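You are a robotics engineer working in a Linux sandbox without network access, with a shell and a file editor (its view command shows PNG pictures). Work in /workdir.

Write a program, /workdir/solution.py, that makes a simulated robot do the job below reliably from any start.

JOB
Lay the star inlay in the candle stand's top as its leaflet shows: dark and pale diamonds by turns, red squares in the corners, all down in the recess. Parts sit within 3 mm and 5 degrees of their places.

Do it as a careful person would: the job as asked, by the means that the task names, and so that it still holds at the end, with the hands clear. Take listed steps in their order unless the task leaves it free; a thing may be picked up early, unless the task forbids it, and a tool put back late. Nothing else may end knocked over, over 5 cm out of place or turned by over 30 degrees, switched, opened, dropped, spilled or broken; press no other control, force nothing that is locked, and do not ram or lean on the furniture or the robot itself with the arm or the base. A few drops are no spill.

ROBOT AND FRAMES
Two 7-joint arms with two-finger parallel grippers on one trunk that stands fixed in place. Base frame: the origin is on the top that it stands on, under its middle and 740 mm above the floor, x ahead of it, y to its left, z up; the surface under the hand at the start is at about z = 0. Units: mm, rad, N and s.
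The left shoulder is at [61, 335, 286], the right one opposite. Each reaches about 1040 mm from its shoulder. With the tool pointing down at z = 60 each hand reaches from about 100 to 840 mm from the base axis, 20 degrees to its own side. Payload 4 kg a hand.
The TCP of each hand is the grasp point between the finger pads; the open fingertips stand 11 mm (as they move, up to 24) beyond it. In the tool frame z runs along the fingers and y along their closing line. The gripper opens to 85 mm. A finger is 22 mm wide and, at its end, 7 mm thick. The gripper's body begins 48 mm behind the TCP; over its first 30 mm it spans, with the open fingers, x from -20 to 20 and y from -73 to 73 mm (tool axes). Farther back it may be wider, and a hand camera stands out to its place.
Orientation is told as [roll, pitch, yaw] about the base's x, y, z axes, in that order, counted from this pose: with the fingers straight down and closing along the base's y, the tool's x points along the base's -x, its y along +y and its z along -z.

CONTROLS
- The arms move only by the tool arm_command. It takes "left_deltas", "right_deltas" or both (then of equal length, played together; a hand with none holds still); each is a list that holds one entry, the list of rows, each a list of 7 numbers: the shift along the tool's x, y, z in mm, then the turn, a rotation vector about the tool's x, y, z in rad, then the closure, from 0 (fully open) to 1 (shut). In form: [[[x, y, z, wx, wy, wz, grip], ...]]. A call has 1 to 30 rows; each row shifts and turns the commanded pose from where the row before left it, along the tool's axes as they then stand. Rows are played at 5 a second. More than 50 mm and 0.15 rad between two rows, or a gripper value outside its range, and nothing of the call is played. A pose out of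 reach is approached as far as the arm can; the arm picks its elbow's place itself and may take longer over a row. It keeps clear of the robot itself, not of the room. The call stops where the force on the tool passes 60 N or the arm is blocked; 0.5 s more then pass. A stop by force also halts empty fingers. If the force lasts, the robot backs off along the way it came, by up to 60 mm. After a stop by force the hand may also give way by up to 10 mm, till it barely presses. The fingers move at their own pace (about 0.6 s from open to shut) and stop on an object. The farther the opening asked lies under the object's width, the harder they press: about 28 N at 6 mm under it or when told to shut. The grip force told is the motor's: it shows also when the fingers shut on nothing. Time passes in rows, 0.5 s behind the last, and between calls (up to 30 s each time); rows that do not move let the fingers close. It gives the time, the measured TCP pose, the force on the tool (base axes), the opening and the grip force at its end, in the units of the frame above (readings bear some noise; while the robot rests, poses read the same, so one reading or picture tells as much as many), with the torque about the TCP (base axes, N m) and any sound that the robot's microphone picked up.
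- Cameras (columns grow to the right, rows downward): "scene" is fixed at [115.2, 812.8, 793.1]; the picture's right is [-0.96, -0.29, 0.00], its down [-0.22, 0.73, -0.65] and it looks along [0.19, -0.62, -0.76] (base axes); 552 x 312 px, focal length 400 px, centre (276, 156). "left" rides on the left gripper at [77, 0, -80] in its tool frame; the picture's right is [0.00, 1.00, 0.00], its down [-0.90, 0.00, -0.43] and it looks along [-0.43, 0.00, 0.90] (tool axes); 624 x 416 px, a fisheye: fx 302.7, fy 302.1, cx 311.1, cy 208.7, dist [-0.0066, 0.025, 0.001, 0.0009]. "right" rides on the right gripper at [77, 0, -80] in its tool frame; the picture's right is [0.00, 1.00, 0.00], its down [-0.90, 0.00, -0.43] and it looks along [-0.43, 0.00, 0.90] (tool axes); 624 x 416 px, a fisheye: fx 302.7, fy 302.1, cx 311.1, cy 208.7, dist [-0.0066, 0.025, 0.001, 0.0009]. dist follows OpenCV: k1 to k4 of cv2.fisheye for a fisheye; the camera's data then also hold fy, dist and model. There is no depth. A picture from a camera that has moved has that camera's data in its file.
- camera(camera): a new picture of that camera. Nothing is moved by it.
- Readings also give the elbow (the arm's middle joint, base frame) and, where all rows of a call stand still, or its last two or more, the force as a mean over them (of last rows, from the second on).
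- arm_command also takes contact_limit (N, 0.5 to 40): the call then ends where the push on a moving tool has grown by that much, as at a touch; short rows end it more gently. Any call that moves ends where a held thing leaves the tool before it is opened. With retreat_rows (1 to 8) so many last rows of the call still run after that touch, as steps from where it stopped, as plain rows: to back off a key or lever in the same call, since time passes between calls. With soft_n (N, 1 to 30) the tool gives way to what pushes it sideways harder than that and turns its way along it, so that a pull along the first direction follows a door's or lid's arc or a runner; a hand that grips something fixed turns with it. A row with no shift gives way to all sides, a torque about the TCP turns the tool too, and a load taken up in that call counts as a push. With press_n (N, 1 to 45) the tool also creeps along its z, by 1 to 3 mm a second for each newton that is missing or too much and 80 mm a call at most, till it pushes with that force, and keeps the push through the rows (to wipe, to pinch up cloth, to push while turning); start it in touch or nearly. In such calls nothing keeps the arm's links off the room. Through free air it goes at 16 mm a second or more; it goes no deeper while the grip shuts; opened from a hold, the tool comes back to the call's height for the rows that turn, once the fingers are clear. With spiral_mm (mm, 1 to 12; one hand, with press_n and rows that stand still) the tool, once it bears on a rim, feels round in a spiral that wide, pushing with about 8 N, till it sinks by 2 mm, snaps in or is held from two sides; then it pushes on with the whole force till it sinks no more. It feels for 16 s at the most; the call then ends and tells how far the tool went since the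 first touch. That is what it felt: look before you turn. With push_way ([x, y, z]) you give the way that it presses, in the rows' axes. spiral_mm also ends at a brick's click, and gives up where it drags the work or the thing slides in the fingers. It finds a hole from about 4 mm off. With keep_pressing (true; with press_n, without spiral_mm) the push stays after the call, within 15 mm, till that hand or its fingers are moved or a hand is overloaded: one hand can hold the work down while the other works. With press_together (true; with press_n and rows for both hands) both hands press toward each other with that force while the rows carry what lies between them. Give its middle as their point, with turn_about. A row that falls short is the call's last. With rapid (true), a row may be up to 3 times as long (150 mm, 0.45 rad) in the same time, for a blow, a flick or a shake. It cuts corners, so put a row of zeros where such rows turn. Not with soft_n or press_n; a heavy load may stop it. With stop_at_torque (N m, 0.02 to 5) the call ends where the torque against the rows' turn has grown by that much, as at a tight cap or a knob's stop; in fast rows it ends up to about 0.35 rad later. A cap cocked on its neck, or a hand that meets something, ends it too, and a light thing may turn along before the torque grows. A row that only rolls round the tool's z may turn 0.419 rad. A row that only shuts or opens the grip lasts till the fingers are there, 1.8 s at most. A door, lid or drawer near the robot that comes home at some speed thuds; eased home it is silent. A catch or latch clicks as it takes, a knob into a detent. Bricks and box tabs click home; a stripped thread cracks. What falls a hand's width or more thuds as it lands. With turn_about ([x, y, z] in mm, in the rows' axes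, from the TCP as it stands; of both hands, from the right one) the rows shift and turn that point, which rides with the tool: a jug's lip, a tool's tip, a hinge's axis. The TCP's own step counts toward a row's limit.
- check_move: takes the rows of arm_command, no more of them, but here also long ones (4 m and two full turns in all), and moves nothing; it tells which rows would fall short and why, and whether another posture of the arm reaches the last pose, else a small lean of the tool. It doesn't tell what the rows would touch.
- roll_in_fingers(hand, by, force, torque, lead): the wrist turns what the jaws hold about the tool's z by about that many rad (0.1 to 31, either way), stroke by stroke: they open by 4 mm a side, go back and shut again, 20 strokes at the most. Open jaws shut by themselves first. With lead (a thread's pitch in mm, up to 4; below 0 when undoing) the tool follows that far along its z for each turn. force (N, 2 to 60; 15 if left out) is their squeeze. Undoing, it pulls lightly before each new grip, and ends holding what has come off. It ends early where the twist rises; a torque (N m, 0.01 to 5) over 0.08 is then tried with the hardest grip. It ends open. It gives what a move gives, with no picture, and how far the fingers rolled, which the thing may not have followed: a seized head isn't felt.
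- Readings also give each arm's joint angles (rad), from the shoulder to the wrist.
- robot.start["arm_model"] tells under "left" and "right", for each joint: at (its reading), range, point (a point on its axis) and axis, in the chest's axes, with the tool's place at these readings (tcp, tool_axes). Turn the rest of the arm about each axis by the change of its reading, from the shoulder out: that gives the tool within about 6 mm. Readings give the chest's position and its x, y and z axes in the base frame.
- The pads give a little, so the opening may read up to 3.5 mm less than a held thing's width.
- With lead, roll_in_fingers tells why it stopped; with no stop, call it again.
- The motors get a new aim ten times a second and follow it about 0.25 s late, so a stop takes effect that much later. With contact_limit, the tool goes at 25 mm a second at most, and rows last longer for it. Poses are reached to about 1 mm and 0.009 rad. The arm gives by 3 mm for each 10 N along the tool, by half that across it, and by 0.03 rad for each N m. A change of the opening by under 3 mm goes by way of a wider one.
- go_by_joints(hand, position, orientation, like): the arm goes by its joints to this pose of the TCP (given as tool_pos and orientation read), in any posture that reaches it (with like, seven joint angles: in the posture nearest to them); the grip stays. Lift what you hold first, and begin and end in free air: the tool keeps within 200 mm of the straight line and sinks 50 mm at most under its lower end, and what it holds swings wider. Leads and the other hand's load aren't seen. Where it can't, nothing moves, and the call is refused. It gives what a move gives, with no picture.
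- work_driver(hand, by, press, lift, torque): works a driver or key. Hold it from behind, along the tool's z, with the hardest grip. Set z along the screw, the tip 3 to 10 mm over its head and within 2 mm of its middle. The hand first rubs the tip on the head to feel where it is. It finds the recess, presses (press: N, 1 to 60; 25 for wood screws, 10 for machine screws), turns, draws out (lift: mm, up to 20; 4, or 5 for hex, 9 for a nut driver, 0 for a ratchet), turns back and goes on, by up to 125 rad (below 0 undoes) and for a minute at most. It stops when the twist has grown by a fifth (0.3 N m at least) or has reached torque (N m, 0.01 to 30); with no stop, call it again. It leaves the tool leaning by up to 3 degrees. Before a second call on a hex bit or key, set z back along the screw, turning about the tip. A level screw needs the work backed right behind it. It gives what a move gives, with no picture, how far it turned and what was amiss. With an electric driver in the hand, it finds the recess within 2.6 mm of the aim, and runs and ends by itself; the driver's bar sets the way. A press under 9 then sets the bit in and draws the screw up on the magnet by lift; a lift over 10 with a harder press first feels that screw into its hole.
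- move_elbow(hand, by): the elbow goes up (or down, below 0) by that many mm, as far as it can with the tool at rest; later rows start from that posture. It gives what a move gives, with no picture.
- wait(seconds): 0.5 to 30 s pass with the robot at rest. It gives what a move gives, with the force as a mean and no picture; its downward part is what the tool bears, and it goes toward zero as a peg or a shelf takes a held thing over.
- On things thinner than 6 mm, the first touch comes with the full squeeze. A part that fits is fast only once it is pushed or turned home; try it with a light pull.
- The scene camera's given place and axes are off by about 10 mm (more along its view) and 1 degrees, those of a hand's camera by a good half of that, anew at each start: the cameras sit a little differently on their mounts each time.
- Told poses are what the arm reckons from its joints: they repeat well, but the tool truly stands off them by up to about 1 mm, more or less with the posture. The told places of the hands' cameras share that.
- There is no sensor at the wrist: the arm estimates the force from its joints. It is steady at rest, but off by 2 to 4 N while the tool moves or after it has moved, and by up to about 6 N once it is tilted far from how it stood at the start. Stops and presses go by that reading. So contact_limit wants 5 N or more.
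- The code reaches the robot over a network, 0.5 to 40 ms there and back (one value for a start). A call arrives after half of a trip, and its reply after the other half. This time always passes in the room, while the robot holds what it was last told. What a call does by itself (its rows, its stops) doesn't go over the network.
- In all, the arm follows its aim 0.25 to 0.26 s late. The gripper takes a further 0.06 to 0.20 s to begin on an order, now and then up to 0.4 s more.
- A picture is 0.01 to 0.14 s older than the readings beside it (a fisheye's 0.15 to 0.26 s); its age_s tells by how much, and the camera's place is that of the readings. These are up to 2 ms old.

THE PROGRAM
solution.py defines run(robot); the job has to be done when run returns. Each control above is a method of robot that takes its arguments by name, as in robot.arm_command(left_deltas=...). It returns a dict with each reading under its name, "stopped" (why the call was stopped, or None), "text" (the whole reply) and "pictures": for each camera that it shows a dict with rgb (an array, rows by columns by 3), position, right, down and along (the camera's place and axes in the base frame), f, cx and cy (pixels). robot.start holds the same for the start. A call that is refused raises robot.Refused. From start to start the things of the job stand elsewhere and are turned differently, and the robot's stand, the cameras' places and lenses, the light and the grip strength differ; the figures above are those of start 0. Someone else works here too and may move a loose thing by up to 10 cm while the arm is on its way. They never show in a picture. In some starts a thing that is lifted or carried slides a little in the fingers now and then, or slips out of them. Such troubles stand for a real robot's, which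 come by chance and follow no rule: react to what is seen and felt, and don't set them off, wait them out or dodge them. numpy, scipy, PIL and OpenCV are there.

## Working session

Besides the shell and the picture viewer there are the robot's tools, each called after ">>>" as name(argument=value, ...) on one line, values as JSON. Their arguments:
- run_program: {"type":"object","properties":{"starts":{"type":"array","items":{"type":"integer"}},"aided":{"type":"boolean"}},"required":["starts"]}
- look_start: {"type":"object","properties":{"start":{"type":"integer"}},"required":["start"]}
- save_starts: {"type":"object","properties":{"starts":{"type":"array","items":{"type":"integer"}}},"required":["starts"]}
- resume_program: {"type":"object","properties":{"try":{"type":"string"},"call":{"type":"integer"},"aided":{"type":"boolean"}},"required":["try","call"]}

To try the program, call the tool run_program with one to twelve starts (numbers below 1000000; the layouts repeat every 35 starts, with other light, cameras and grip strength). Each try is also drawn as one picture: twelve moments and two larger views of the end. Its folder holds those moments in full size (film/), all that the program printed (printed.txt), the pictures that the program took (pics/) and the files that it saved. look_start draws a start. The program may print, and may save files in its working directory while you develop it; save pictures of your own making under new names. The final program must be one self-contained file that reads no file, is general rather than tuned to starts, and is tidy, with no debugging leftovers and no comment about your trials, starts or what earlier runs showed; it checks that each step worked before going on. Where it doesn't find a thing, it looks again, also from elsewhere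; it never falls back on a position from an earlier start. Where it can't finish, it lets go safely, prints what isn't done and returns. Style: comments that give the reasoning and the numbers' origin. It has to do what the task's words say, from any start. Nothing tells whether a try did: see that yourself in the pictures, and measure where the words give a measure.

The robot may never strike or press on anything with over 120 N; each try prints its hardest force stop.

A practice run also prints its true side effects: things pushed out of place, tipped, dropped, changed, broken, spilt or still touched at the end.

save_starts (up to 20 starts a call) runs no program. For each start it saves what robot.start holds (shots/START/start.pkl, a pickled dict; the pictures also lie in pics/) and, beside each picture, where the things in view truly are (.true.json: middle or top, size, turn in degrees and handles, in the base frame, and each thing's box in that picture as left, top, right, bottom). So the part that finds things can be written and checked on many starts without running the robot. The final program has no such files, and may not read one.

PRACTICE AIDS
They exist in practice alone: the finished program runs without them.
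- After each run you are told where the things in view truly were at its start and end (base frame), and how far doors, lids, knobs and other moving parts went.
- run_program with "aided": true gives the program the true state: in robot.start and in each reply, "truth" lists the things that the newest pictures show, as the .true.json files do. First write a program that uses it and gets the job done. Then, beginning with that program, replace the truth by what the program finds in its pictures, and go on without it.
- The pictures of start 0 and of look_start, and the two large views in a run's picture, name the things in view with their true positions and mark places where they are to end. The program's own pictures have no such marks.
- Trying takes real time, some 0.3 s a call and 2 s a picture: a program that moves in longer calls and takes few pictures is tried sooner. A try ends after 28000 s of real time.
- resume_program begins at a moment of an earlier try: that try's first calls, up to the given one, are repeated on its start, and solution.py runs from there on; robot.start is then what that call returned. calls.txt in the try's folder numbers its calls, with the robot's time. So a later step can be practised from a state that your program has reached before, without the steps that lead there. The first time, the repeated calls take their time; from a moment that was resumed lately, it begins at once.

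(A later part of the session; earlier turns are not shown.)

```bash
cd /workdir && cat dev/src/h_job.py; cat dev/log.py
```

```text
# --------------------------------------------------------------------------------------
# The job
# --------------------------------------------------------------------------------------

HIGH = TALLEST + 60         # a TCP height that clears everything, seen or not
HOVER = 55.0                # from a grip on the bench up to where the load clears the work
PLUMB = 0.44                # the lean of the tool at which its camera looks straight down
DETOUR = 6.0                # what it costs to put a part down elsewhere and grip it anew
MOST_STEPS = 90             # twelve parts need thirteen steps if all goes well
MOST_TROUBLES = 25


def tool_axes(yaw, tilt=0.0):
    return turn(yaw * UP) @ TOOL_DOWN @ turn((0, tilt, 0))


def bearing(hand, point):
    return np.arctan2(*(point[:2] - hand.chain.shoulder[:2])[::-1])


class Plan:
    """Which part to grip how, with the posture over it; slot is None if it is only moved."""

    def __init__(self, cost, part, grips, number, posture, slot=None):
        self.cost, self.part, self.grips, self.posture, self.slot = cost, part, grips, posture, slot
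        self.grip = grips.poses[number]


class Job:
    def __init__(self, robot):
        self.robot = robot
        self.hands = [Hand(robot, side) for side in ("left", "right")]
        self.room, self.work = Room(self.hands), Work()
        self.hand = self.hands[0]
        self.laying = {kind: laying_grips(kind) for kind in SHAPE}
        self.moving = {kind: moving_grips(kind) for kind in SHAPE}
        self.held = None                    # the part in the fingers; its T is in the tool's frame
        self.gripped, self.hold = 0.0, None     # the opening at which they met it, and its Hold
        self.unsearched = np.ones(self.room.height.shape)
        self.chance = np.random.default_rng(0)

    # ---- Looking round ----

    def rough_top(self):
        """Roughly where the top is, from the first pictures; straight ahead if they don't show it."""
        pictures = self.robot.start["pictures"]
        views = [View(pictures[hand.side], hand.lens, hand.opening) for hand in self.hands]
        views.append(View(pictures["scene"], Lens(pictures["scene"], np.eye(4))))
        score, T = max((spot_top(view) for view in views), key=lambda spotted: spotted[0])
        return T[:3, 3] if score > 0.12 else np.array([320.0, 0, RIM_HEIGHT])

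    def choose_hand(self, place):
        """One hand reaches all that lies round the top: the nearer. The other makes room."""
        for hand in self.hands:
            hand.glide(raised(hand.aim, max(HIGH - hand.aim[2, 3], 0)), pace=40)
        self.hand, idle = sorted(self.hands, key=lambda hand: length(hand.chain.shoulder - place))
        outward = np.radians(50) * np.sign(idle.chain.shoulder[1])
        aside = idle.chain.shoulder * (1, 1, 0) + turn(outward * UP) @ (260, 0, HIGH + 20)
        yaws = np.arange(0, 6.2, np.pi / 6)
        self.reach_any(idle, np.array([pose(aside, tool_axes(yaw)) for yaw in yaws]))

    def reach_any(self, hand, targets, costs=0.0, limit=8.0):
        """Goes to the handiest of these tool poses. False if none is safe."""
        q, cost, _ = self.room.postures(hand, targets, hand.opening)
        total = np.where(cost < limit, cost + costs + np.abs(q - hand.joints).max(1) / 3, np.inf)
        for best in np.argsort(total)[:3]:
            if np.isfinite(total[best]):
                try:
                    self.room.travel(hand, q[best], THICKNESS * (self.held is not None))
                    return True
                except Trouble:
                    continue
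        return False

    def look(self):
        """A picture from the working hand, in which its load counts as a part of the hand."""
        view = self.hand.look()
        if self.held is not None:
            view.hand.append((SHAPE[self.held.kind], view.tool @ self.held.T))
        return view

    def look_at(self, point, distances, yaws, tilts):
        """A picture of a point, from as early a choice of distance, yaw and tilt as is handy;
        None if there is no safe pose for it. The point falls a little above the picture's
        middle, since the fingers fill its lower part."""
        mount, targets, costs = self.hand.lens.mount, [], []
        for (i, distance), yaw, (k, tilt) in itertools.product(enumerate(distances), yaws, enumerate(tilts)):
            axes = tool_axes(yaw, tilt)
            targets.append(pose(point - axes @ carry(mount, distance * np.array([0, -0.1, 1])), axes))
            costs.append(0.7 * i + 0.5 * k)
        if self.reach_any(self.hand, np.array(targets), np.array(costs), limit=2.5):
            return self.look()
        return None

    def take_in(self, view):
        """Enters a picture in the floor plan. What was in its frame but didn't show as bare
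        may hide a part, so it stays worth a look from elsewhere."""
        framed, bare = self.room.carve(view, self.work.top, self.work.bodies())
        self.unsearched[framed] *= np.where(bare, 0.05, 0.2)[framed]

    def roam(self, middle, spread, count):
        """Gives pictures from above, each of the place near the middle that is least searched."""
        near = np.exp(-(length(self.room.xy - middle[:2]) / spread) ** 2 / 2)
        near *= (self.room.xy[..., 0] > -100) & (self.room.xy[..., 0] < FARTHEST - 60)      # on the bench
        for _ in range(count):
            worth = cv2.GaussianBlur(near * self.unsearched, (0, 0), 90 / Room.CELL)
            point = np.r_[self.room.xy[np.unravel_index(worth.argmax(), worth.shape)], 0]
            yaws = self.chance.uniform(0, 1) + np.arange(0, 6.2, np.pi / 4)
            view = self.look_at(point, (330, 420, 520), yaws, (PLUMB, 0.0, -0.3))
            if view is None:
                self.unsearched[length(self.room.xy - point[:2]) < 130] *= 0.1
                continue
            yield view
            self.take_in(view)

    def find_top(self, near):
        """Looks from above till the top is seen; gives the pictures taken."""
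        views = []
        for view in self.roam(near, 250, 10):
            views.append(view)
            if self.work.find_top(view):
                return views
        raise Trouble("the candle stand's top is not to be found")

    def round_top(self, degrees):
        """Yaws for the hand over the top, about the middle of the wrist's range, from the nearer end on."""
        middle = bearing(self.hand, self.work.top[:3, 3]) + np.pi
        return middle + np.radians(degrees) * (1 if wrap(yaw_of(self.hand.aim) - np.pi - middle) < 0 else -1)

    def calibrate_camera(self):
        """The camera sits some 5 mm off its told place, far more than the job allows. The top's
        edges, seen with the hand turned five ways, put that right. Gives the pictures taken."""
        hand, work = self.hand, self.work
        views, tops = [], []
        for number, yaw in enumerate(self.round_top((-120, -60, 0, 60, 120))):
            distances = (165, 210, 270, 350, 460)[number % 2:]
            view = self.look_at(work.top[:3, 3], distances, yaw + np.array([0, 0.25, -0.25]),
                                (0.0, PLUMB)[::-1 if number % 2 else 1])
            if view is None:
                continue
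            if not work.find_top(view):
                raise Trouble("the top is no longer where it was")
            views.append(view)
            tops.append(work.top)
            self.room.carve(view, work.top, [])
        if len(views) < 3:
            raise Trouble("there is too little room to look at the top")
        top, disagreement = calibrate(hand.lens, views, tops)
        if disagreement > 1.5:
            hand.lens.correct(np.zeros(10))
            raise Trouble("the pictures of the top disagree")
        work.top, hand.calibrated = top, True
        return views

    def survey(self):
        """Finds the top, calibrates the camera on it and finds the parts round it."""
        work = self.work
        views = self.find_top(self.rough_top() if work.top is None else work.top[:3, 3])
        views += self.calibrate_camera()
        self.room.forget()
        self.unsearched[:] = 1
        work.review(views[-3:])
        for view in views:
            work.notice(view)
            self.take_in(view)
        self.seek(SHAPE, work.top[:3, 3], 300, 8)

    def seek(self, kinds, middle, spread, count):
        """Looks round till all parts of these kinds are accounted for."""
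        if self.work.missing(kinds):
            for view in self.roam(middle, spread, count):
                self.work.notice(view)
                if not self.work.missing(kinds):
                    self.take_in(view)
                    break

    def inspect(self):
        """Looks at the top from three sides, which also tells how high each part lies."""
        hand, work = self.hand, self.work
        if self.held is None:
            hand.open_to(FULL_OPENING)
        views, tops = [], []
        for yaw in self.round_top((-100, 0, 100)):
            view = self.look_at(work.top[:3, 3], (200, 250, 330, 460), yaw + np.array([0, 0.25, -0.25]),
                                (-0.1, 0.1, PLUMB))
            if view is None:
                continue
            if not work.track_top(view):
                self.find_top(work.top[:3, 3])
                raise Trouble("the top is no longer where it was")
            views.append(view)
            tops.append(work.top)
        if len(views) < 2:
            raise Trouble("there is too little room to look at the top")
        # The top itself is the best measure of where each picture was taken from.
        for view, top in zip(views, tops):
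            view.shift(work.top @ inverse(top))
        work.review(views)
        for view in views:
            self.take_in(view)

    # ---- Choosing ----

    def pick_costs(self, part, grips):
        """For each grip, the posture over the part and what gripping it so costs."""
        work, tools = self.work, part.T @ grips.poses
        gap = np.minimum(hand_gap(tools, (grips.width, grips.opening), work.top, work.bodies(but=part)),
                         hand_gap(tools, (grips.opening,), work.top, [(SHAPE[part.kind], part.T)]) + 2)
        q, cost = np.zeros((len(tools), 7)), np.full(len(tools), np.inf)
        clear = gap > 0.8
        if clear.any():
            q[clear], cost[clear] = self.descent_costs(tools[clear], HOVER, grips.opening)
        # A part that has been missed gets a chance of another grip.
        shuffle = part.misses * self.chance.uniform(0, 2, len(tools))
        return q, cost + grips.costs + np.maximum(0, 3 - gap) / 2 + shuffle

    def descent_costs(self, tools, height, opening):
        """The postures at this height over the tool poses, and the costs of going down from there."""
        low, cost, swivels = self.room.postures(self.hand, tools, opening)
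        q, above = self.hand.chain.solve(backed_off(tools, height), swivels)
        fine = np.isfinite(cost + above) & (np.abs(q - low).max(1) < 0.8)
        if fine.any():
            above[fine] += self.room.risk(self.hand, q[fine], opening)
        return q, np.where(fine, np.maximum(cost, above), np.inf)

    def place_costs(self, slot, grips):
        """For each grip, the best of the part's like poses in a slot (the top's frame), the
        posture over that, and its cost."""
        work, kind = self.work, SLOTS[slot][0]
        seats = np.array(alike(work.seat(slot), kind))
        tools = (work.top @ seats[:, None] @ grips).reshape(-1, 4, 4)
        lifted = raised(tools, LAYING_DEPTH[kind] + 1.3 if kind == "pale" else 1.0)
        gap = hand_gap(lifted, (WIDTH[kind], WIDTH[kind] + RELEASE_PLAY), work.top, work.bodies())
        q, cost = np.zeros((len(tools), 7)), np.full(len(tools), np.inf)
        clear = gap > 0.5
        if clear.any():
            q[clear], cost[clear] = self.descent_costs(tools[clear], 40, WIDTH[kind] + RELEASE_PLAY)
        return seats, q.reshape(len(seats), -1, 7), (cost + np.maximum(0, 2 - gap)).reshape(len(seats), -1)

    def plan_laying(self, parts, slots):
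        plans = []
        grips = self.laying[parts[0].kind]
        places = [(slot, *self.place_costs(slot, grips.poses)[1:]) for slot in slots]
        for part in parts:
            q, cost = self.pick_costs(part, grips)
            cost = cost + np.abs(q - self.hand.joints).max(1) / 3
            for slot, place_q, place_cost in places:
                total = (cost + place_cost + np.abs(place_q - q).max(2) / 3).min(0)
                plans.append(Plan(total.min(), part, grips, total.argmin(), q[total.argmin()], slot))
        return plans

    def plan_moving(self, parts):
        plans = []
        for part in parts:
            for grips in self.moving[part.kind]:
                q, cost = self.pick_costs(part, grips)
                cost = cost + np.abs(q - self.hand.joints).max(1) / 3
                plans.append(Plan(cost.min() + DETOUR, part, grips, cost.argmin(), q[cost.argmin()]))
        return plans

    def plan(self, kind, only=None):
        """The cheapest next move toward laying the parts of a kind. Whatever lies loose on the
        top comes first, as it is in the way."""
        work = self.work
        parts = ([only] if only else [part for part in work.loose if work.on_top(part.T)]
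                 or [part for part in work.loose if part.kind == kind])
        if not parts:
            raise Trouble(f"no {NAME[kind]} is to be seen")
        slots = [slot for slot in range(len(SLOTS)) if SLOTS[slot][0] == kind and slot not in work.laid]
        fitting = [part for part in parts if part.kind == kind]
        plans = self.plan_laying(fitting, slots) if fitting else []
        if not plans or min(plan.cost for plan in plans) > DETOUR + 2:
            plans += self.plan_moving(parts)
        best = min(plans, key=lambda plan: plan.cost + 2 * plan.part.misses)
        if best.cost > 60:
            raise Trouble(f"the hand can't get at the {NAME[best.part.kind]}")
        return best

    # ---- Handling ----

    def pick(self, kind):
        """Grips and lifts a part; gives the plan that it followed."""
        hand, work = self.hand, self.work
        plan = self.plan(kind)
        part = plan.part
        for _ in range(4):
            hand.open_to(plan.grips.opening)
            self.room.travel(hand, plan.posture)
            # The part may have been moved meanwhile, and from this close it is seen far better.
            view, before = hand.look(), part.T
            fit = work.measure(view, part)
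            if not fit.good(0.6):
                work.loose.remove(part)
                work.notice(view)
                raise Trouble(f"a {NAME[part.kind]} is no longer where it was")
            part.T, part.doubt = nearest_alike(fit.T, part.kind, before), 0.0
            work.notice(view)
            self.take_in(view)
            tool = part.T @ plan.grip
            miss = step_between(before, part.T)
            others = work.bodies(but=part)
            if (length(miss[:3]) < 12 and length(miss[3:]) < 0.2
< truncated lines 305-336 >
....gripped - 4:
            kind, self.held = self.held.kind, None
            raise Trouble(f"a {NAME[kind]} slipped out of the fingers")

    def measure_work(self):
        """Checks that the held part hasn't slid, and measures the work anew. The same camera saw
        both, so its errors and the arm's drop out of the way from the one to the other."""
        view = self.look()
        self.check_hold()
        # Up to a third of the edges may be lost against shadows and parts of their own colour.
        if self.hold.unmoved(view) < 0.55:
            raise Trouble(f"the {NAME[self.held.kind]} has slid in the fingers")
        if not self.work.track_top(view):
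            raise Trouble("the top is no longer where it was")
        self.work.track_laid(view)

    def tool_for(self, place):
        """The tool pose that puts the held part at a pose in the top's frame."""
        return self.work.top @ place @ inverse(self.held.T)

    def settle_at(self, place, within, back):
        """Brings the held part to a pose in the top's frame. The arm ignores steps under 1 mm
        and lands up to 0.5 mm off, but reads its pose to 0.1 mm; so it draws back by a shift
        and comes anew till it has landed well. False if it was stopped."""
        hand, corners = self.hand, SHAPE[self.held.kind].vertices()[4:]
        aim = wanted = self.tool_for(place)
        back = pose(self.work.top[:3, :3] @ back)
        if not hand.glide(aim, pace=4, rest=True):
            return False
        for attempt in range(6):
            miss = carry(hand.pose @ self.held.T, corners) - carry(wanted @ self.held.T, corners)
            if length(miss[:, :2]).max() < within + 0.03 * attempt:
                break
            aim = nudged(aim, 0.5 * step_between(hand.pose, wanted))
            if not hand.glide(back @ aim, aim, pace=3.5, rest=True):
                return False
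        return True

    def lay(self, slot):
        """Carries the held part to a slot, sets it in and checks that it sits there."""
        hand, work, part = self.hand, self.work, self.held
        kind = part.kind
        seats, q, cost = self.place_costs(slot, inverse(part.T)[None])
        best = (cost[:, 0] + np.abs(q[:, 0] - hand.joints).max(1) / 3).argmin()
        if not np.isfinite(cost[best, 0]):
            raise Trouble(f"the {NAME[kind]} sits badly in the fingers")
        self.room.travel(hand, q[best, 0], THICKNESS - LAYING_DEPTH[kind])
        seat = lambda: nearest_alike(work.seat(slot), kind, seats[best])
        for _ in range(2):
            self.measure_work()
            if self.set_pale(seat) if kind == "pale" else self.set_against_wall(seat):
                break
            hand.glide(raised(hand.aim, 20))
        else:
            raise Trouble(f"the {NAME[kind]} doesn't go in")
        hand.open_to(WIDTH[kind] + RELEASE_PLAY)
        self.held = None
        above = raised(hand.aim, 12)
        hand.glide(above, backed_off(above, 45), pace=12, rest=True)
        view = hand.look()
        if not (work.track_top(view) and work.check_slot([view], slot, seat())):
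            raise Trouble(f"the {NAME[kind]} doesn't sit in its place")
        work.track_laid(view)

    def fingers_clear(self, place):
        openings = self.hand.opening, WIDTH[self.held.kind] + RELEASE_PLAY
        return hand_gap(self.tool_for(place)[None], openings, self.work.top, self.work.bodies())[0]

    def set_against_wall(self, seat):
        """Squares and dark diamonds have open room toward the star's middle. They go down there,
        to 1.2 mm over the floor, and then slide out to their seats."""
        hand = self.hand
        inward = -2.8 * unit(seat()[:3, 3] * (1, 1, 0))
        if self.fingers_clear(raised(seat(), 1.2)) < 0:
            raise Trouble(f"the {NAME[self.held.kind]} sits badly in the fingers")
        gate, low = (self.tool_for(raised(pose(inward) @ seat(), z)) for z in (THICKNESS + 3, 1.2))
        if not (hand.glide(gate, pace=10) and hand.glide(low, pace=2.6, feel=True, rest=True)):
            return False
        self.measure_work()
        return self.settle_at(raised(seat(), 1.2), 0.45, inward)

    def set_pale(self, seat):
        """A pale diamond is lined up just over its neighbours, and goes straight down between
        them till the fingertips are about to meet them."""
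        hand = self.hand
        gate = THICKNESS + 2.5
        if not hand.glide(self.tool_for(raised(seat(), gate)), pace=10, rest=True):
            return False
        self.measure_work()
        if not self.settle_at(raised(seat(), gate), 0.3, 3 * UP):
            return False
        lowest = next((z for z in np.arange(1.0, 9.5, 0.25) if self.fingers_clear(raised(seat(), z)) > 0.8), None)
        if lowest is None:
            raise Trouble("the pale diamond sits badly in the fingers")
        if not hand.glide(raised(hand.aim, lowest - gate), pace=1.5, feel=True, rest=True):
            return False
        # Caught on a neighbour, it would pivot in the fingers rather than push back.
        self.measure_work()
        return True

    def put_aside(self):
        """Puts the held part down on a free and handy spot of the bench."""
        hand, work, part = self.hand, self.work, self.held
        spots = self.room.at_level(THICKNESS / 2)[::4, ::4].reshape(-1, 3)
        free = np.minimum(self.room.clearance(spots), TOP.outside(carry(inverse(work.top), spots)) - 10)
        for _, T in work.bodies():
            free = np.minimum(free, length(spots - T[:3, 3]) - TIP)
        away = length(spots[:, :2] - hand.chain.shoulder[:2])
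        costs = ((np.maximum(0, 85 - free) / 15) ** 2 + (np.maximum(0, np.abs(away - 420) - 120) / 40) ** 2
                 + length(spots - hand.aim[:3, 3]) / 300 + self.chance.uniform(0, 0.5, len(spots)))
        chosen = [spot for spot in np.argsort(costs)[:30] if free[spot] > TIP + 10]
        ways = list(itertools.product(chosen, np.arange(0, 6.2, np.pi / 6)))
        if not ways:
            raise Trouble("there is no free spot on the bench")
        places = np.array([flat_pose(*spots[spot, :2], THICKNESS, yaw) for spot, yaw in ways])
        tools = places @ inverse(part.T)
        opening = min(hand.opening + 10, FULL_OPENING)
        q, cost = self.descent_costs(tools, HOVER, opening)
        cost += costs[[spot for spot, _ in ways]] + np.abs(q - hand.joints).max(1) / 3
        cost += 100 * (hand_gap(raised(tools, 3), (opening,), work.top, work.bodies()) < 1)
        best = cost.argmin()
        if cost[best] > 60:
            raise Trouble("there is no handy spot on the bench")
        self.room.travel(hand, q[best], 5.0)
        self.check_hold()
        above = raised(tools[best], 15)
        hand.glide(backed_off(above, 10))
        hand.glide(above, raised(tools[best], 0.5), pace=2, feel=True)
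        self.check_hold()
        hand.open_to(opening)
        self.held, part.T, part.misses = None, places[best], part.misses - 0.7
        work.loose.append(part)
        hand.glide(above, backed_off(above, HOVER - 15), rest=True)
        work.notice(hand.look())

    # ---- The whole ----

    def next_kind(self):
        return next((kind for slot, (kind, _) in enumerate(SLOTS) if slot not in self.work.laid), None)

    def rise(self):
        """Straight up, clear of the work."""
        hand = self.hand
        tips = hand.aim[2, 3] + 24 * hand.aim[2, 2]
        if tips < OVER_WORK + THICKNESS:
            above = raised(hand.aim, 12)
            hand.glide(above, backed_off(above, max(OVER_WORK + THICKNESS - tips - 12, 0)), pace=12)

    def recover(self):
        """After trouble: frees the hand, and looks at everything that may have changed."""
        hand, work = self.hand, self.work
        last = hand.aim[:3, 3]
        self.unsearched[:] = 1
        self.rise()
        if self.held is not None and hand.opening < self.gripped - 4:
            self.held = None
        self.inspect()
        if self.held is not None:
            self.put_aside()
        self.seek([self.next_kind() or "pale"], last, 200, 3)
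        self.seek([self.next_kind() or "pale"], work.top[:3, 3], 400, 12)

    def step(self):
        """Does the next thing that is to be done. True once the star is seen to be whole."""
        if self.next_kind() is None:
            self.inspect()
            return self.next_kind() is None
        plan = self.pick(self.next_kind())
        if plan.slot is None:
            self.put_aside()
        else:
            self.lay(plan.slot)
        return False

    def run(self):
        self.choose_hand(self.rough_top())
        troubled, troubles = False, 0
        for _ in range(MOST_STEPS):
            try:
                if not self.hand.calibrated:
                    self.survey()
                elif troubled:
                    self.recover()
                elif self.step():
                    break
                troubled = False
            except Trouble as trouble:
                print(f"Looking again: {trouble}.")
                troubled, troubles = True, troubles + 1
                if troubles > MOST_TROUBLES:
                    break
        self.finish()

    def finish(self):
        """Lets go of what is still held, lifts the hand clear and tells how far the job got."""
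        if self.held is not None:
            try:
                self.put_aside()
            except Trouble:
                self.hand.glide(raised(self.hand.aim, -self.hand.aim[2, 3]), pace=3, feel=True)
                self.hand.open_to(self.hand.opening + 10)
        self.rise()
        open_slots = [NAME[kind] for slot, (kind, _) in enumerate(SLOTS) if slot not in self.work.laid]
        print("Not laid: " + ", ".join(open_slots) + "." if open_slots else "The star is laid.")


def run(robot):
    Job(robot).run()
# ---- development logging (not part of the final program) ----
import pickle, time, traceback
np.set_printoptions(suppress=True, linewidth=200, precision=2)
_S = {'job': None, 'views': [], 'n': 0}
def _t():
    j = _S['job']; return max(h.reading['t'] for h in j.hands) if j else 0
def _p(*a): print('%6.1f' % _t(), *a)
def _f(T): return '(%.1f %.1f %.1f y%.1f t%.1f)' % (*T[:3, 3], np.degrees(yaw_of(T)), np.degrees(tilt_of(T)))
def _wrap(cls, name, after=None, before=None):
    f = getattr(cls, name)
    def g(self, *a, **k):
        if before: before(self, *a, **k)
        r = f(self, *a, **k)
        if after: after(self, r, *a, **k)
        return r
    setattr(cls, name, g)
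def _look(self, v):
    v.id = len(_S['views']); v.fits = []; v.opening = self.opening; _S['views'].append(v)
    _p('look', v.id, 'tool', _f(v.tool @ pose(axes=TOOL_DOWN)), 'w', self.opening)
_wrap(Hand, 'look', _look)
_wrap(Hand, 'play', lambda s, r, *a, **k: r or _p('STOP', s.reading['stopped'], _f(s.pose @ pose(axes=TOOL_DOWN)), s.reading[s.side + '_force']))
def _hop(s, r, q):
    if np.abs(s.joints - q).max() > 0.2: _p('HOP off', s.joints - q)
_wrap(Hand, 'hop', _hop)
_wrap(Hand, 'follow', None, lambda s, ps: len(ps) > 1 and _p('  via', [s.chain.tool_pose(q)[0][:3, 3].round().tolist() for q in ps]))
_fp = fit_pose
def fit_pose(views, edges_at, guess, doubt, searches=()):
    r = _fp(views, edges_at, guess, doubt, searches); _S.setdefault('fits', []).append(r)
    for view in views:
        if hasattr(view, 'fits') and r.count:
            e = edges_at(view, r.T); view.fits.append((e.surface, e.points, e.normals, r.T.copy(), r.support))
    return r
def _hold(s, r, view, kind, guess):
    f = _S['fits'][-1]; m = step_between(guess, f.T); _p('  hold', s.measured, 'moved', (s.T - inverse(view.tool) @ guess)[:3, 3], 'yaw %.1f' % np.degrees(m[5]), 'sup %.2f n%d tell %d' % (f.support, f.count, len(s.pixels)), 'at', s.T[:3, 3])
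_wrap(Hold, '__init__', _hold)
def _unmoved(s, r, view):
    view.fits.append((s.kind, s.edges.points, s.edges.normals, view.tool @ s.T, r)); _p('  unmoved %.2f' % r)
_wrap(Hold, 'unmoved', _unmoved)
_ti = Trouble.__init__
def _trouble(s, m): _ti(s, m); 'arm' in m and _p('TROUBLE', m, _f(_S['job'].hand.pose @ pose(axes=TOOL_DOWN)))
Trouble.__init__ = _trouble
_cal = calibrate
def calibrate(lens, views, tops):
    r = _cal(lens, views, tops); _p('calib', lens.change * [1, 1, 1, 1e3, 1e3, 1e3, 1e3, 1, 1, 1e3], _f(r[0]), 'dis %.2f' % r[1]); return r
_wrap(Work, 'find_top', lambda s, r, *a, **k: _p('  find_top', r, s.top is not None and _f(s.top)))
_wrap(Work, 'track_top', lambda s, r, v, *a, **k: _p('  top', r, _f(s.top), 'sup %.2f n%d' % (v.fits[-1][4], len(v.fits[-1][1])) if v.fits else ''))
def _notice(s, r, v):
    k = ''.join(sorted(p.kind[0] for p in s.loose))
    if k != _S.get('k'): _p('  loose', ' '.join('%s(%.0f,%.0f,%.0f)' % (p.kind[0], *p.T[:3, 3]) for p in s.loose))
    _S['k'] = k
_wrap(Work, 'notice', _notice)
_wrap(Job, 'plan', lambda s, r, *a, **k: _p('PLAN', r.part.kind, _f(r.part.T), 'slot', r.slot, 'cost %.1f' % r.cost, 'tilt %.0f' % np.degrees(np.arcsin(r.grip[2, 0])), 'open %.0f' % r.grips.opening, 'q', r.posture))
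_wrap(Job, 'pick', lambda s, r, *a: _p('  picked', r.slot, 'w', s.hand.opening, s.hand.reading[s.hand.side + '_finger_force']))
def _settle(s, r, place, within, back):
    m = step_between(s.work.top @ place, s.hand.pose @ s.held.T); _p('  settled', r, m[:3], 'rot', 1e3 * m[3:], 'F', s.hand.reading[s.hand.side + '_force'])
_wrap(Job, 'settle_at', _settle)
def _slot(s, r, views, slot, expected):
    kind, P = SLOTS[slot]; out = []
    for f in _S['fits']:
        m = step_between(P, nearest_alike(inverse(s.top) @ f.T, kind, P)); out.append('%s %s s%.2f n%d' % (m[:3], np.degrees(m[3:]).round(1), f.support, f.count))
    e = step_between(P, nearest_alike(expected, kind, P))
    if out or r: _p('  SLOT', slot, r, 'exp', e[:2], '%.1f' % np.degrees(e[5]), 'col', face_likeness(views, kind, s.top @ expected, s.bodies(but=slot)), '|', ' | '.join(out))
_wrap(Work, 'check_slot', _slot, lambda *a: _S.update(fits=[]))
_wrap(Work, 'fit_fallen', lambda s, r, views, kind, guess, eye: _p('  fallen', kind, _f(guess), '->', _f(r.T), 's%.2f n%d' % (r.support, r.count)))
for _n in ('recover', 'put_aside', 'inspect', 'seek'):
    _wrap(Job, _n, None, lambda s, *a, _n=_n: _p(_n.upper()))
def run(robot):
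    t0 = time.process_time()
    job = _S['job'] = Job(robot)
    try: globals().get('DEV_RUN', Job.run)(job)
    except Exception: traceback.print_exc(file=__import__('sys').stdout)
    vs = [dict(rgb=cv2.imencode('.png', np.uint8(v.rgb))[1], tool=v.tool, opening=v.opening, fits=v.fits, bench=v.bench_tone) for v in _S['views']]
    L = job.hand.lens
    pickle.dump(dict(views=vs, lens=(L.told, L.dist, L.told_mount, L.change), height=np.int16(job.room.height), top=job.work.top, laid=job.work.laid,
                     loose=[(p.kind, p.T) for p in job.work.loose]), open('log.pkl', 'wb'))
    for _ in range(56): print()
    print('END t=%.0f cpu=%.0f laid %d views %d' % (_t(), time.process_time() - t0, len(job.work.laid), len(vs)))
```

```bash
cd /workdir && sed -n 296,345p dev/src/h_job.py; ls runs/012_start13; grep -v '^$' runs/012_start13/printed.txt | cut -c1-220 | head -120
```

```text
                work.notice(view)
                raise Trouble(f"a {NAME[part.kind]} is no longer where it was")
            part.T, part.doubt = nearest_alike(fit.T, part.kind, before), 0.0
            work.notice(view)
            self.take_in(view)
            tool = part.T @ plan.grip
            miss = step_between(before, part.T)
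            others = work.bodies(but=part)
            if (length(miss[:3]) < 12 and length(miss[3:]) < 0.2
                    and hand_gap(tool[None], (plan.grips.width, plan.grips.opening), work.top, others)[0] > 0.5):
                break
            plan = self.plan(kind, only=part)
        else:
            raise Trouble(f"a {NAME[part.kind]} can't be measured")
        part.misses += 1
        part.doubt = np.inf
        above = raised(tool, 15)
        if not (hand.glide(backed_off(above, 12)) and hand.glide(above, tool, pace=3, feel=True)):
            hand.glide(backed_off(above, HOVER - 15))
            raise Trouble(f"the fingers met something on their way to a {NAME[part.kind]}")
        hand.open_to(plan.grips.width - 10)
        # The pads give by up to 3.5; a diamond taken by its tips turns a little instead.
        if not -5 < hand.opening - plan.grips.width < 3:
            hand.open_to(plan.grips.opening)
            hand.glide(above, backed_off(above, HOVER - 15))
            raise Trouble(f"the fingers missed a {NAME[part.kind]}")
        work.loose.remove(part)
        self.held, self.gripped, lying, part.T = part, hand.opening, part.T, inverse(hand.pose) @ part.T
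        if plan.slot is not None:
            self.hold = Hold(hand.look(), part.kind, lying)
            if self.hold.measured and tilt_of(lying) < 0.02:
                part.T = self.hold.T
            else:
                plan.slot = None
        hand.glide(above, backed_off(above, HOVER - 15), pace=12)
        self.check_hold()
        return plan

    def check_hold(self):
        """Fingers that have shut further than on the part have lost it."""
        if self.hand.opening < self.gripped - 4:
            kind, self.held = self.held.kind, None
            raise Trouble(f"a {NAME[kind]} slipped out of the fingers")

    def measure_work(self):
        """Checks that the held part hasn't slid, and measures the work anew. The same camera saw
        both, so its errors and the arm's drop out of the way from the one to the other."""
        view = self.look()
        self.check_hold()
        # Up to a third of the edges may be lost against shadows and parts of their own colour.
calls.txt
film
film.png
log.pkl
pics
printed.txt
solution.py
   9.3 HOP off [ 0.21 -0.01  0.21  0.01  0.   -0.    0.01]
  17.8 look 0 tool (338.1 402.1 416.3 y-98.4 t25.3) w 85.2
  17.8   find_top True (335.4 506.5 33.1 y0.2 t0.4)
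  23.2 look 1 tool (257.1 524.7 388.7 y-13.1 t0.2) w 85.2
  23.2   find_top True (325.6 490.7 27.5 y0.0 t1.0)
  30.0 look 2 tool (342.3 437.9 133.6 y-73.0 t25.3) w 85.2
  30.0   find_top True (334.2 501.1 32.3 y0.4 t0.7)
  39.1 look 3 tool (321.3 486.6 109.2 y-133.0 t0.3) w 85.2
  39.1   find_top True (345.6 504.8 28.0 y0.2 t0.9)
  48.0 look 4 tool (297.2 529.6 134.1 y152.8 t25.2) w 85.2
  48.0   find_top True (350.3 493.9 32.8 y0.4 t1.0)
  55.0 look 5 tool (354.4 513.1 109.0 y78.4 t0.1) w 85.2
  55.0   find_top True (341.5 482.7 28.1 y0.2 t1.1)
  55.0 calib [  1.88   5.97   8.6  -11.91   4.23   6.04  -0.65  -1.49  -0.21  -2.56] (340.6 494.1 24.0 y0.1 t0.1) dis 0.35
  55.0   loose r(472,302,13)
  55.0   loose r(472,302,13) r(452,655,13) r(520,788,13) d(168,290,13) d(347,674,13) d(354,252,13) p(264,233,13) p(379,338,13) p(416,762,13)
  55.0   fallen dark (380.2 514.5 37.0 y67.5 t0.0) -> (382.2 513.7 20.2 y62.5 t2.3) s0.33 n14
  55.0   fallen dark (377.2 519.6 37.0 y90.0 t0.0) -> (375.3 520.6 35.1 y92.0 t8.6) s0.28 n17
  55.0   loose r(434,128,13) r(452,655,13) r(470,302,13) r(520,788,13) d(91,709,13) d(168,290,13) d(347,674,13) d(354,252,13) p(264,233,13) p(303,753,13) p(379,338,13) p(416,760,13) p(532,689,13)
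  55.0   loose d(91,709,13) r(434,128,13) r(452,655,13) r(470,302,13) r(520,786,13) d(168,291,13) d(347,674,13) d(354,252,13) p(206,82,13) p(264,233,13) p(303,753,13) p(379,338,13) p(416,760,13) p(532,689,13) p(535,296,1
  55.0 SEEK
  55.0 PLAN red (451.7 654.9 12.9 y64.7 t0.0) slot 0 cost 0.4 tilt 0 open 52 q [-0.88  0.74 -0.31  1.58  0.27  0.86  2.48]
  78.3 look 6 tool (451.4 654.1 83.7 y64.8 t0.2) w 52.4
  84.3 look 7 tool (451.5 653.5 28.2 y64.8 t0.3) w 41.2
  84.3   hold True moved [-0.38  0.08  0.01] yaw -0.0 sup 0.98 n42 tell 36 at [-1.18  0.29 15.77]
  86.1   picked 0 w 41.2 31.0
  88.8 look 8 tool (392.7 543.6 87.9 y90.0 t0.2) w 41.2
  88.8   unmoved 0.97
  88.8   top True (340.4 494.0 23.9 y0.1 t0.2) sup 0.99 n73
  92.3 look 9 tool (390.0 541.8 49.1 y90.0 t0.2) w 41.2
  92.3   unmoved 1.00
  92.3   top True (340.2 494.2 24.2 y0.2 t0.1) sup 1.00 n51
  93.7   settled True [-0.15  0.17 -0.23] rot [-2.42 -5.21 -4.05] F [0.8, -1.0, 0.5]
  97.5 look 10 tool (393.0 544.0 105.5 y90.0 t0.7) w 47.2
  97.5   top True (340.4 494.0 23.7 y0.1 t0.2) sup 0.90 n97
  97.5   SLOT 0 True exp [ 0.57 -0.57] 0.0 col 1.0 | [-0.08 -0.58 -0.  ] [-0. -0.  0.] s0.88 n21
  97.5 PLAN red (470.0 301.7 13.0 y32.2 t0.0) slot 3 cost 0.6 tilt 0 open 52 q [ 0.07  0.55 -0.    1.95  0.    0.64  2.51]
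 105.4 look 11 tool (467.0 299.0 83.8 y32.4 t0.2) w 52.4
 105.4   loose d(91,709,13) p(206,82,13) p(535,296,13) d(168,291,13) d(354,252,13) p(264,233,13) p(416,760,13) p(532,689,13) r(520,787,13) d(348,674,13) p(302,753,13) r(433,130,13) r(470,303,12) p(378,339,13)
 111.3 look 12 tool (466.3 300.6 27.5 y32.3 t0.1) w 41.2
 111.3   hold True moved [-0.45  0.09 -0.02] yaw -0.3 sup 0.98 n42 tell 36 at [-4.88  0.32 15.06]
 113.1   picked 3 w 41.2 31.0
 116.6 look 13 tool (392.6 437.5 86.8 y90.2 t0.3) w 41.2
 116.6   unmoved 1.00
 116.6   top True (339.7 494.0 23.7 y0.2 t0.0) sup 0.99 n75
 120.2 look 14 tool (390.0 439.4 48.1 y90.2 t0.2) w 41.2
 120.2   unmoved 0.69
 120.2   top True (339.7 494.2 23.7 y0.2 t0.1) sup 1.00 n60
 126.1   settled True [ 0.04 -0.07  0.35] rot [-3.05 -3.34 -0.37] F [0.1, 5.6, -0.1]
 130.0 look 15 tool (392.6 435.9 105.2 y90.5 t0.6) w 47.2
 130.0   top True (340.5 493.0 23.6 y0.1 t0.1) sup 0.94 n90
 130.0   SLOT 3 True exp [ 0.57 -0.57] -0.0 col 1.0 | [ 0.27 -0.25 -0.  ] [-0. -0.  0.] s0.83 n20
 130.0 PLAN red (433.4 129.6 13.0 y68.5 t0.0) slot 1 cost 0.9 tilt 0 open 52 q [ 0.49  0.57 -0.    1.9  -0.    0.67  1.46]
 136.9 look 16 tool (433.5 129.1 83.2 y68.5 t0.3) w 52.4
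 136.9   loose d(91,709,13) p(206,82,13) p(535,296,13) d(168,291,13) d(354,252,13) p(416,760,13) p(532,689,13) r(520,787,13) d(348,674,13) p(302,753,13) p(378,339,13) r(433,130,13) p(262,236,13)
 143.0 look 17 tool (432.9 129.6 27.8 y68.6 t0.3) w 41.6
 143.0   hold True moved [-0.55 -0.03  0.  ] yaw 0.1 sup 1.00 n43 tell 36 at [-0.97  0.42 15.24]
 144.8   picked 1 w 41.6 31.2
 148.5 TROUBLE the left arm was stopped: stopped (left hand): the held thing left the tool; the commanded pose is now the measured one (395.2 442.0 86.4 y82.6 t0.4)
Looking again: the left arm was stopped: stopped (left hand): the held thing left the tool; the commanded pose is now the measured one.
 148.5 RECOVER
 149.6 INSPECT
 154.2 look 18 tool (348.7 479.9 137.1 y110.2 t5.6) w 85.2
 154.2   top True (340.8 492.7 23.8 y-0.0 t0.2) sup 0.99 n113
 159.6 look 19 tool (355.2 499.5 136.7 y-164.1 t5.5) w 85.2
 159.6   top True (341.4 493.0 23.7 y0.0 t0.2) sup 0.97 n116
 165.5 look 20 tool (332.8 505.1 136.7 y-64.3 t5.8) w 85.2
 165.5   top True (341.1 493.5 23.9 y0.0 t0.1) sup 0.99 n122
 165.5   loose d(91,709,13) p(206,82,13) p(535,296,13) d(168,291,13) d(354,252,13) p(416,760,13) p(532,689,13) r(520,787,13) p(302,753,13) p(378,339,13) p(262,236,13) d(348,674,13)
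 165.5   SLOT 0 True exp [ 0.09 -0.62] -0.3 col 1.0 | [ 0.04 -0.5   0.  ] [-0.   0.  -0.1] s0.94 n51 | [ 0.   -0.45  0.12] [-0.4  0.1 -0.2] s0.94 n51
 165.5   SLOT 3 True exp [ 0.27 -0.24] 0.0 col 0.8194444444444444 | [ 0.55 -0.61  0.  ] [ 0.   0.  -0.1] s0.67 n40 | [ 0.57 -0.55  0.22] [ 1.   0.6 -0.1] s0.70 n42
 165.5   fallen red (394.9 420.3 37.0 y82.5 t0.0) -> (398.9 429.0 45.0 y78.3 t0.0) s0.93 n56
 165.5 SEEK
 165.5 SEEK
 165.5 PLAN red (398.9 429.0 45.0 y78.3 t0.0) slot 1 cost 0.6 tilt 0 open 52 q [-0.29  0.39  0.    2.09 -0.    0.65 -1.08]
 175.8 look 21 tool (399.6 429.7 115.6 y-101.8 t0.1) w 52.4
 175.8   loose d(91,709,13) p(206,82,13) p(535,296,13) p(416,760,13) p(532,689,13) r(520,787,13) p(262,236,13) d(348,674,13) p(302,753,13) d(168,291,13) r(399,429,45) d(354,252,13) p(378,339,13)
 181.9 look 22 tool (399.6 430.0 60.5 y-101.8 t0.1) w 41.2
 181.9   hold True moved [-0.25  0.86  0.04] yaw -0.0 sup 0.79 n34 tell 27 at [-1.2   0.24 15.54]
 183.7   picked 1 w 41.2 31.5
 186.6 look 23 tool (290.0 546.8 87.6 y-89.9 t0.1) w 41.2
 186.6   unmoved 1.00
 186.6   top True (341.3 493.8 24.3 y-0.0 t0.1) sup 1.00 n80
 189.6 STOP stopped in row 7 (left hand): the force on the tool changed by as much as was asked; the commanded pose now lies on the row's line, as far along as the tool got (291.9 544.3 51.2 y-89.9 t0.0) [-0.5, -3.3, 0.1
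 191.3 look 24 tool (291.9 544.7 71.4 y-89.9 t0.0) w 41.2
 191.3   unmoved 1.00
 191.3   top True (341.3 493.8 24.2 y0.0 t0.1) sup 1.00 n73
 194.0 STOP stopped in row 7 (left hand): the force on the tool changed by as much as was asked; the commanded pose now lies on the row's line, as far along as the tool got (292.0 544.6 51.4 y-89.9 t0.0) [1.0, -2.4, 0.6]
Looking again: the red square doesn't go in.
 194.9 RECOVER
 195.8 INSPECT
 197.7 TROUBLE the left arm was stopped: stopped (left hand): the held thing left the tool; the commanded pose is now the measured one (325.0 513.9 127.5 y-68.8 t4.6)
 200.2 look 25 tool (330.2 503.0 137.6 y-49.6 t5.7) w 31.2
 200.2   top True (341.1 493.6 24.1 y0.0 t0.0) sup 1.00 n96
 205.6 look 26 tool (350.2 506.1 137.2 y-135.3 t5.5) w 31.2
 205.6   top True (341.4 493.1 23.9 y0.0 t0.1) sup 1.00 n86
 211.5 look 27 tool (352.8 481.9 136.8 y124.7 t5.4) w 31.2
 211.5   top True (341.1 492.7 23.6 y0.1 t0.1) sup 1.00 n84
 211.5   loose d(91,709,13) p(206,82,13) p(535,296,13) p(416,760,13) p(532,689,13) r(520,787,13) p(262,236,13) d(348,674,13) p(302,753,13) d(354,252,13) p(378,339,13) d(168,290,13)
 211.5   SLOT 0 True exp [-0.01 -0.48] -0.0 col 1.0 | [ 0.53 -0.43 -0.  ] [-0.  0. -0.] s0.90 n65 | [ 0.57 -0.51 -0.38] [-0.   0.2 -0.1] s0.90 n65
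 211.5   SLOT 3 True exp [ 0.55 -0.61] -0.1 col 1.0 | [ 0.42 -0.86 -0.  ] [0.  0.  1.2] s0.83 n35 | [ 0.64 -0.99 -0.2 ] [1.2 0.6 0.9] s0.96 n46
 211.5   fallen red (317.2 512.0 37.0 y22.5 t0.0) -> (317.1 511.3 32.0 y24.9 t0.0) s0.73 n32
 211.5 PUT_ASIDE
 211.5   via [[358.0, 357.0, 140.0], [499.0, 179.0, 84.0]]
Looking again: a red square slipped out of the fingers.
 221.2 RECOVER
 222.2 INSPECT
 223.3   via [[358.0, 357.0, 145.0], [352.0, 482.0, 137.0]]
 227.9 look 28 tool (352.1 481.8 136.7 y124.2 t5.6) w 84.8
 227.9   top True (340.9 492.7 23.8 y0.0 t0.1) sup 1.00 n117
 232.6 look 29 tool (354.8 499.8 136.8 y-164.4 t5.5) w 84.8
 232.6   top True (341.2 492.9 23.8 y-0.0 t0.1) sup 1.00 n111
 238.6 look 30 tool (332.2 505.1 137.0 y-64.5 t5.6) w 84.8
 238.6   top True (341.0 493.7 24.0 y0.0 t0.1) sup 1.00 n120
 238.6   SLOT 0 True exp [ 0.53 -0.43] -0.0 col 1.0 | [ 0.07 -0.45  0.  ] [-0.  0. -0.] s0.91 n49 | [ 0.06 -0.41  0.11] [-0.3  0.4 -0.1] s0.91 n49
 238.6   SLOT 3 True exp [ 0.42 -0.86] 1.2 col 1.0 | [ 0.58 -0.91 -0.  ] [0. 0. 1.] s0.95 n57 | [ 0.6  -1.02 -0.08] [1.4 0.1 0.7] s0.98 n65
 238.6   fallen red (318.5 512.1 37.0 y22.5 t0.0) -> (317.5 512.1 32.0 y25.5 t0.0) s0.77 n46
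 238.6 SEEK
 238.6 SEEK
 238.6 PLAN red (317.5 512.1 32.0 y25.5 t0.0) slot 2 cost 1.4 tilt -10 open 52 q [-0.59  0.48  0.    2.02  0.03  0.82  0.12]
```

```bash
cd /workdir && python3 dev/show.py runs/012_start13 21 22 23 24 -n 2 -s 1.3; grep -v '^$' runs/012_start13/printed.txt | cut -c1-220 | sed -n '121,175p'
```

```text
 251.2 look 31 tool (330.8 518.4 104.0 y-154.6 t9.8) w 52.8
 251.2   loose d(91,709,13) p(206,82,13) p(535,296,13) p(416,760,13) p(532,689,13) r(520,787,13) p(262,236,13) d(354,252,13) p(302,753,13) d(167,291,13) p(378,339,13) r(318,512,32) d(348,674,13)
 256.9 look 32 tool (322.2 513.8 49.3 y-155.1 t9.9) w 41.2
 256.9   hold True moved [-0.63  0.27  0.1 ] yaw -0.1 sup 0.65 n28 tell 25 at [-2.09  0.14 17.91]
 258.7   picked 2 w 41.2 29.2
 260.9 look 33 tool (303.0 442.3 89.6 y-179.8 t9.7) w 41.2
 260.9   unmoved 0.84
 260.9   top True (341.0 493.1 23.9 y-0.0 t0.1) sup 1.00 n65
 264.2 STOP stopped in row 7 (left hand): the force on the tool changed by as much as was asked; the commanded pose now lies on the row's line, as far along as the tool got (296.5 443.4 53.4 y-179.8 t9.8) [1.8, -1.3, 2.8
 266.0 look 34 tool (297.9 443.1 73.1 y-179.8 t9.7) w 41.2
 266.0   unmoved 0.88
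 266.0   top True (340.9 492.7 23.7 y-0.0 t0.1) sup 0.98 n62
 268.7 STOP stopped in row 7 (left hand): the force on the tool changed by as much as was asked; the commanded pose now lies on the row's line, as far along as the tool got (296.7 443.3 53.4 y-179.8 t9.8) [1.5, -2.3, 2.1
Looking again: the red square doesn't go in.
 269.6 RECOVER
 270.5 INSPECT
 275.0 look 35 tool (352.3 481.3 137.1 y124.5 t5.7) w 41.2
 275.0   top True (341.0 492.6 23.7 y0.1 t0.1) sup 1.00 n85
 279.7 look 36 tool (355.0 499.5 137.5 y-164.4 t5.5) w 41.2
 279.7   top True (341.5 492.8 23.9 y0.0 t0.1) sup 1.00 n82
 285.6 look 37 tool (333.2 505.5 136.9 y-64.0 t5.7) w 41.2
 285.6   top True (341.3 494.0 23.7 y0.5 t0.1) sup 1.00 n98
 285.6   loose d(91,709,13) p(206,82,13) p(535,296,13) p(416,760,13) p(532,689,13) r(520,787,13) p(262,236,13) d(354,252,13) p(302,753,13) p(378,339,13) d(348,674,13) d(169,291,13)
 285.6   SLOT 0 True exp [ 0.04 -0.53] -0.1 col 1.0 | [ 0.06 -0.54  0.  ] [-0.   0.  -0.2] s0.93 n50 | [ 0.08 -0.52  0.06] [-0.3  0.5 -0.3] s0.93 n50
 285.6   SLOT 3 True exp [ 0.51 -0.88] 0.7 col 1.0 | [ 0.52 -1.1  -0.  ] [0.  0.  0.8] s0.94 n34 | [ 0.53 -1.16 -0.04] [ 2.2 -0.4  0.5] s0.98 n41
 285.6 PUT_ASIDE
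 285.6   via [[346.0, 395.0, 135.0], [480.0, 175.0, 85.0]]
 304.0 look 38 tool (480.3 172.7 85.6 y-89.4 t9.9) w 51.2
 304.0   loose d(91,709,13) p(206,82,13) p(535,296,13) p(416,760,13) p(532,689,13) r(520,787,13) p(262,236,13) d(348,674,13) p(302,753,13) d(169,291,13) p(378,339,13) r(481,160,12) d(353,255,13)
 304.0 SEEK
 304.0 SEEK
 304.0 PLAN red (480.7 160.1 12.5 y90.9 t0.0) slot 1 cost 0.8 tilt 0 open 52 q [ 0.37  0.62  0.    1.8  -0.    0.72 -1.96]
 309.3 look 39 tool (480.8 164.7 83.4 y-89.4 t0.2) w 52.4
 315.3 look 40 tool (481.1 164.6 27.3 y-89.8 t0.2) w 41.6
 315.3   hold True moved [-0.36  0.64 -0.06] yaw -0.4 sup 1.00 n44 tell 36 at [-5.06  0.03 15.43]
 317.0   picked 1 w 41.6 31.6
 317.0   via [[440.0, 305.0, 85.0], [289.0, 550.0, 87.0]]
 323.7 look 41 tool (289.9 550.2 86.9 y-89.3 t0.1) w 41.6
 323.7   unmoved 1.00
 323.7   top True (341.3 493.6 24.0 y0.0 t0.1) sup 1.00 n73
 326.9 STOP stopped in row 7 (left hand): the force on the tool changed by as much as was asked; the commanded pose now lies on the row's line, as far along as the tool got (292.1 548.3 50.6 y-89.9 t0.2) [1.4, -1.7, 1.4]
 328.6 look 42 tool (292.6 548.4 70.6 y-89.9 t0.1) w 41.6
 328.6   unmoved 0.92
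 328.6   top True (341.3 493.6 24.3 y0.0 t0.1) sup 1.00 n71
 331.4 STOP stopped in row 7 (left hand): the force on the tool changed by as much as was asked; the commanded pose now lies on the row's line, as far along as the tool got (292.3 548.0 50.5 y-89.9 t0.3) [0.1, -1.1, 1.8]
Looking again: the red square doesn't go in.
 332.1 PUT_ASIDE
 341.7 look 43 tool (200.5 685.6 83.8 y-89.9 t0.2) w 51.2
Not laid: red square, red square, dark diamond, dark diamond, dark diamond, dark diamond, pale diamond, pale diamond, pale diamond, pale diamond.
END t=343 cpu=62 laid 2 views 44
```

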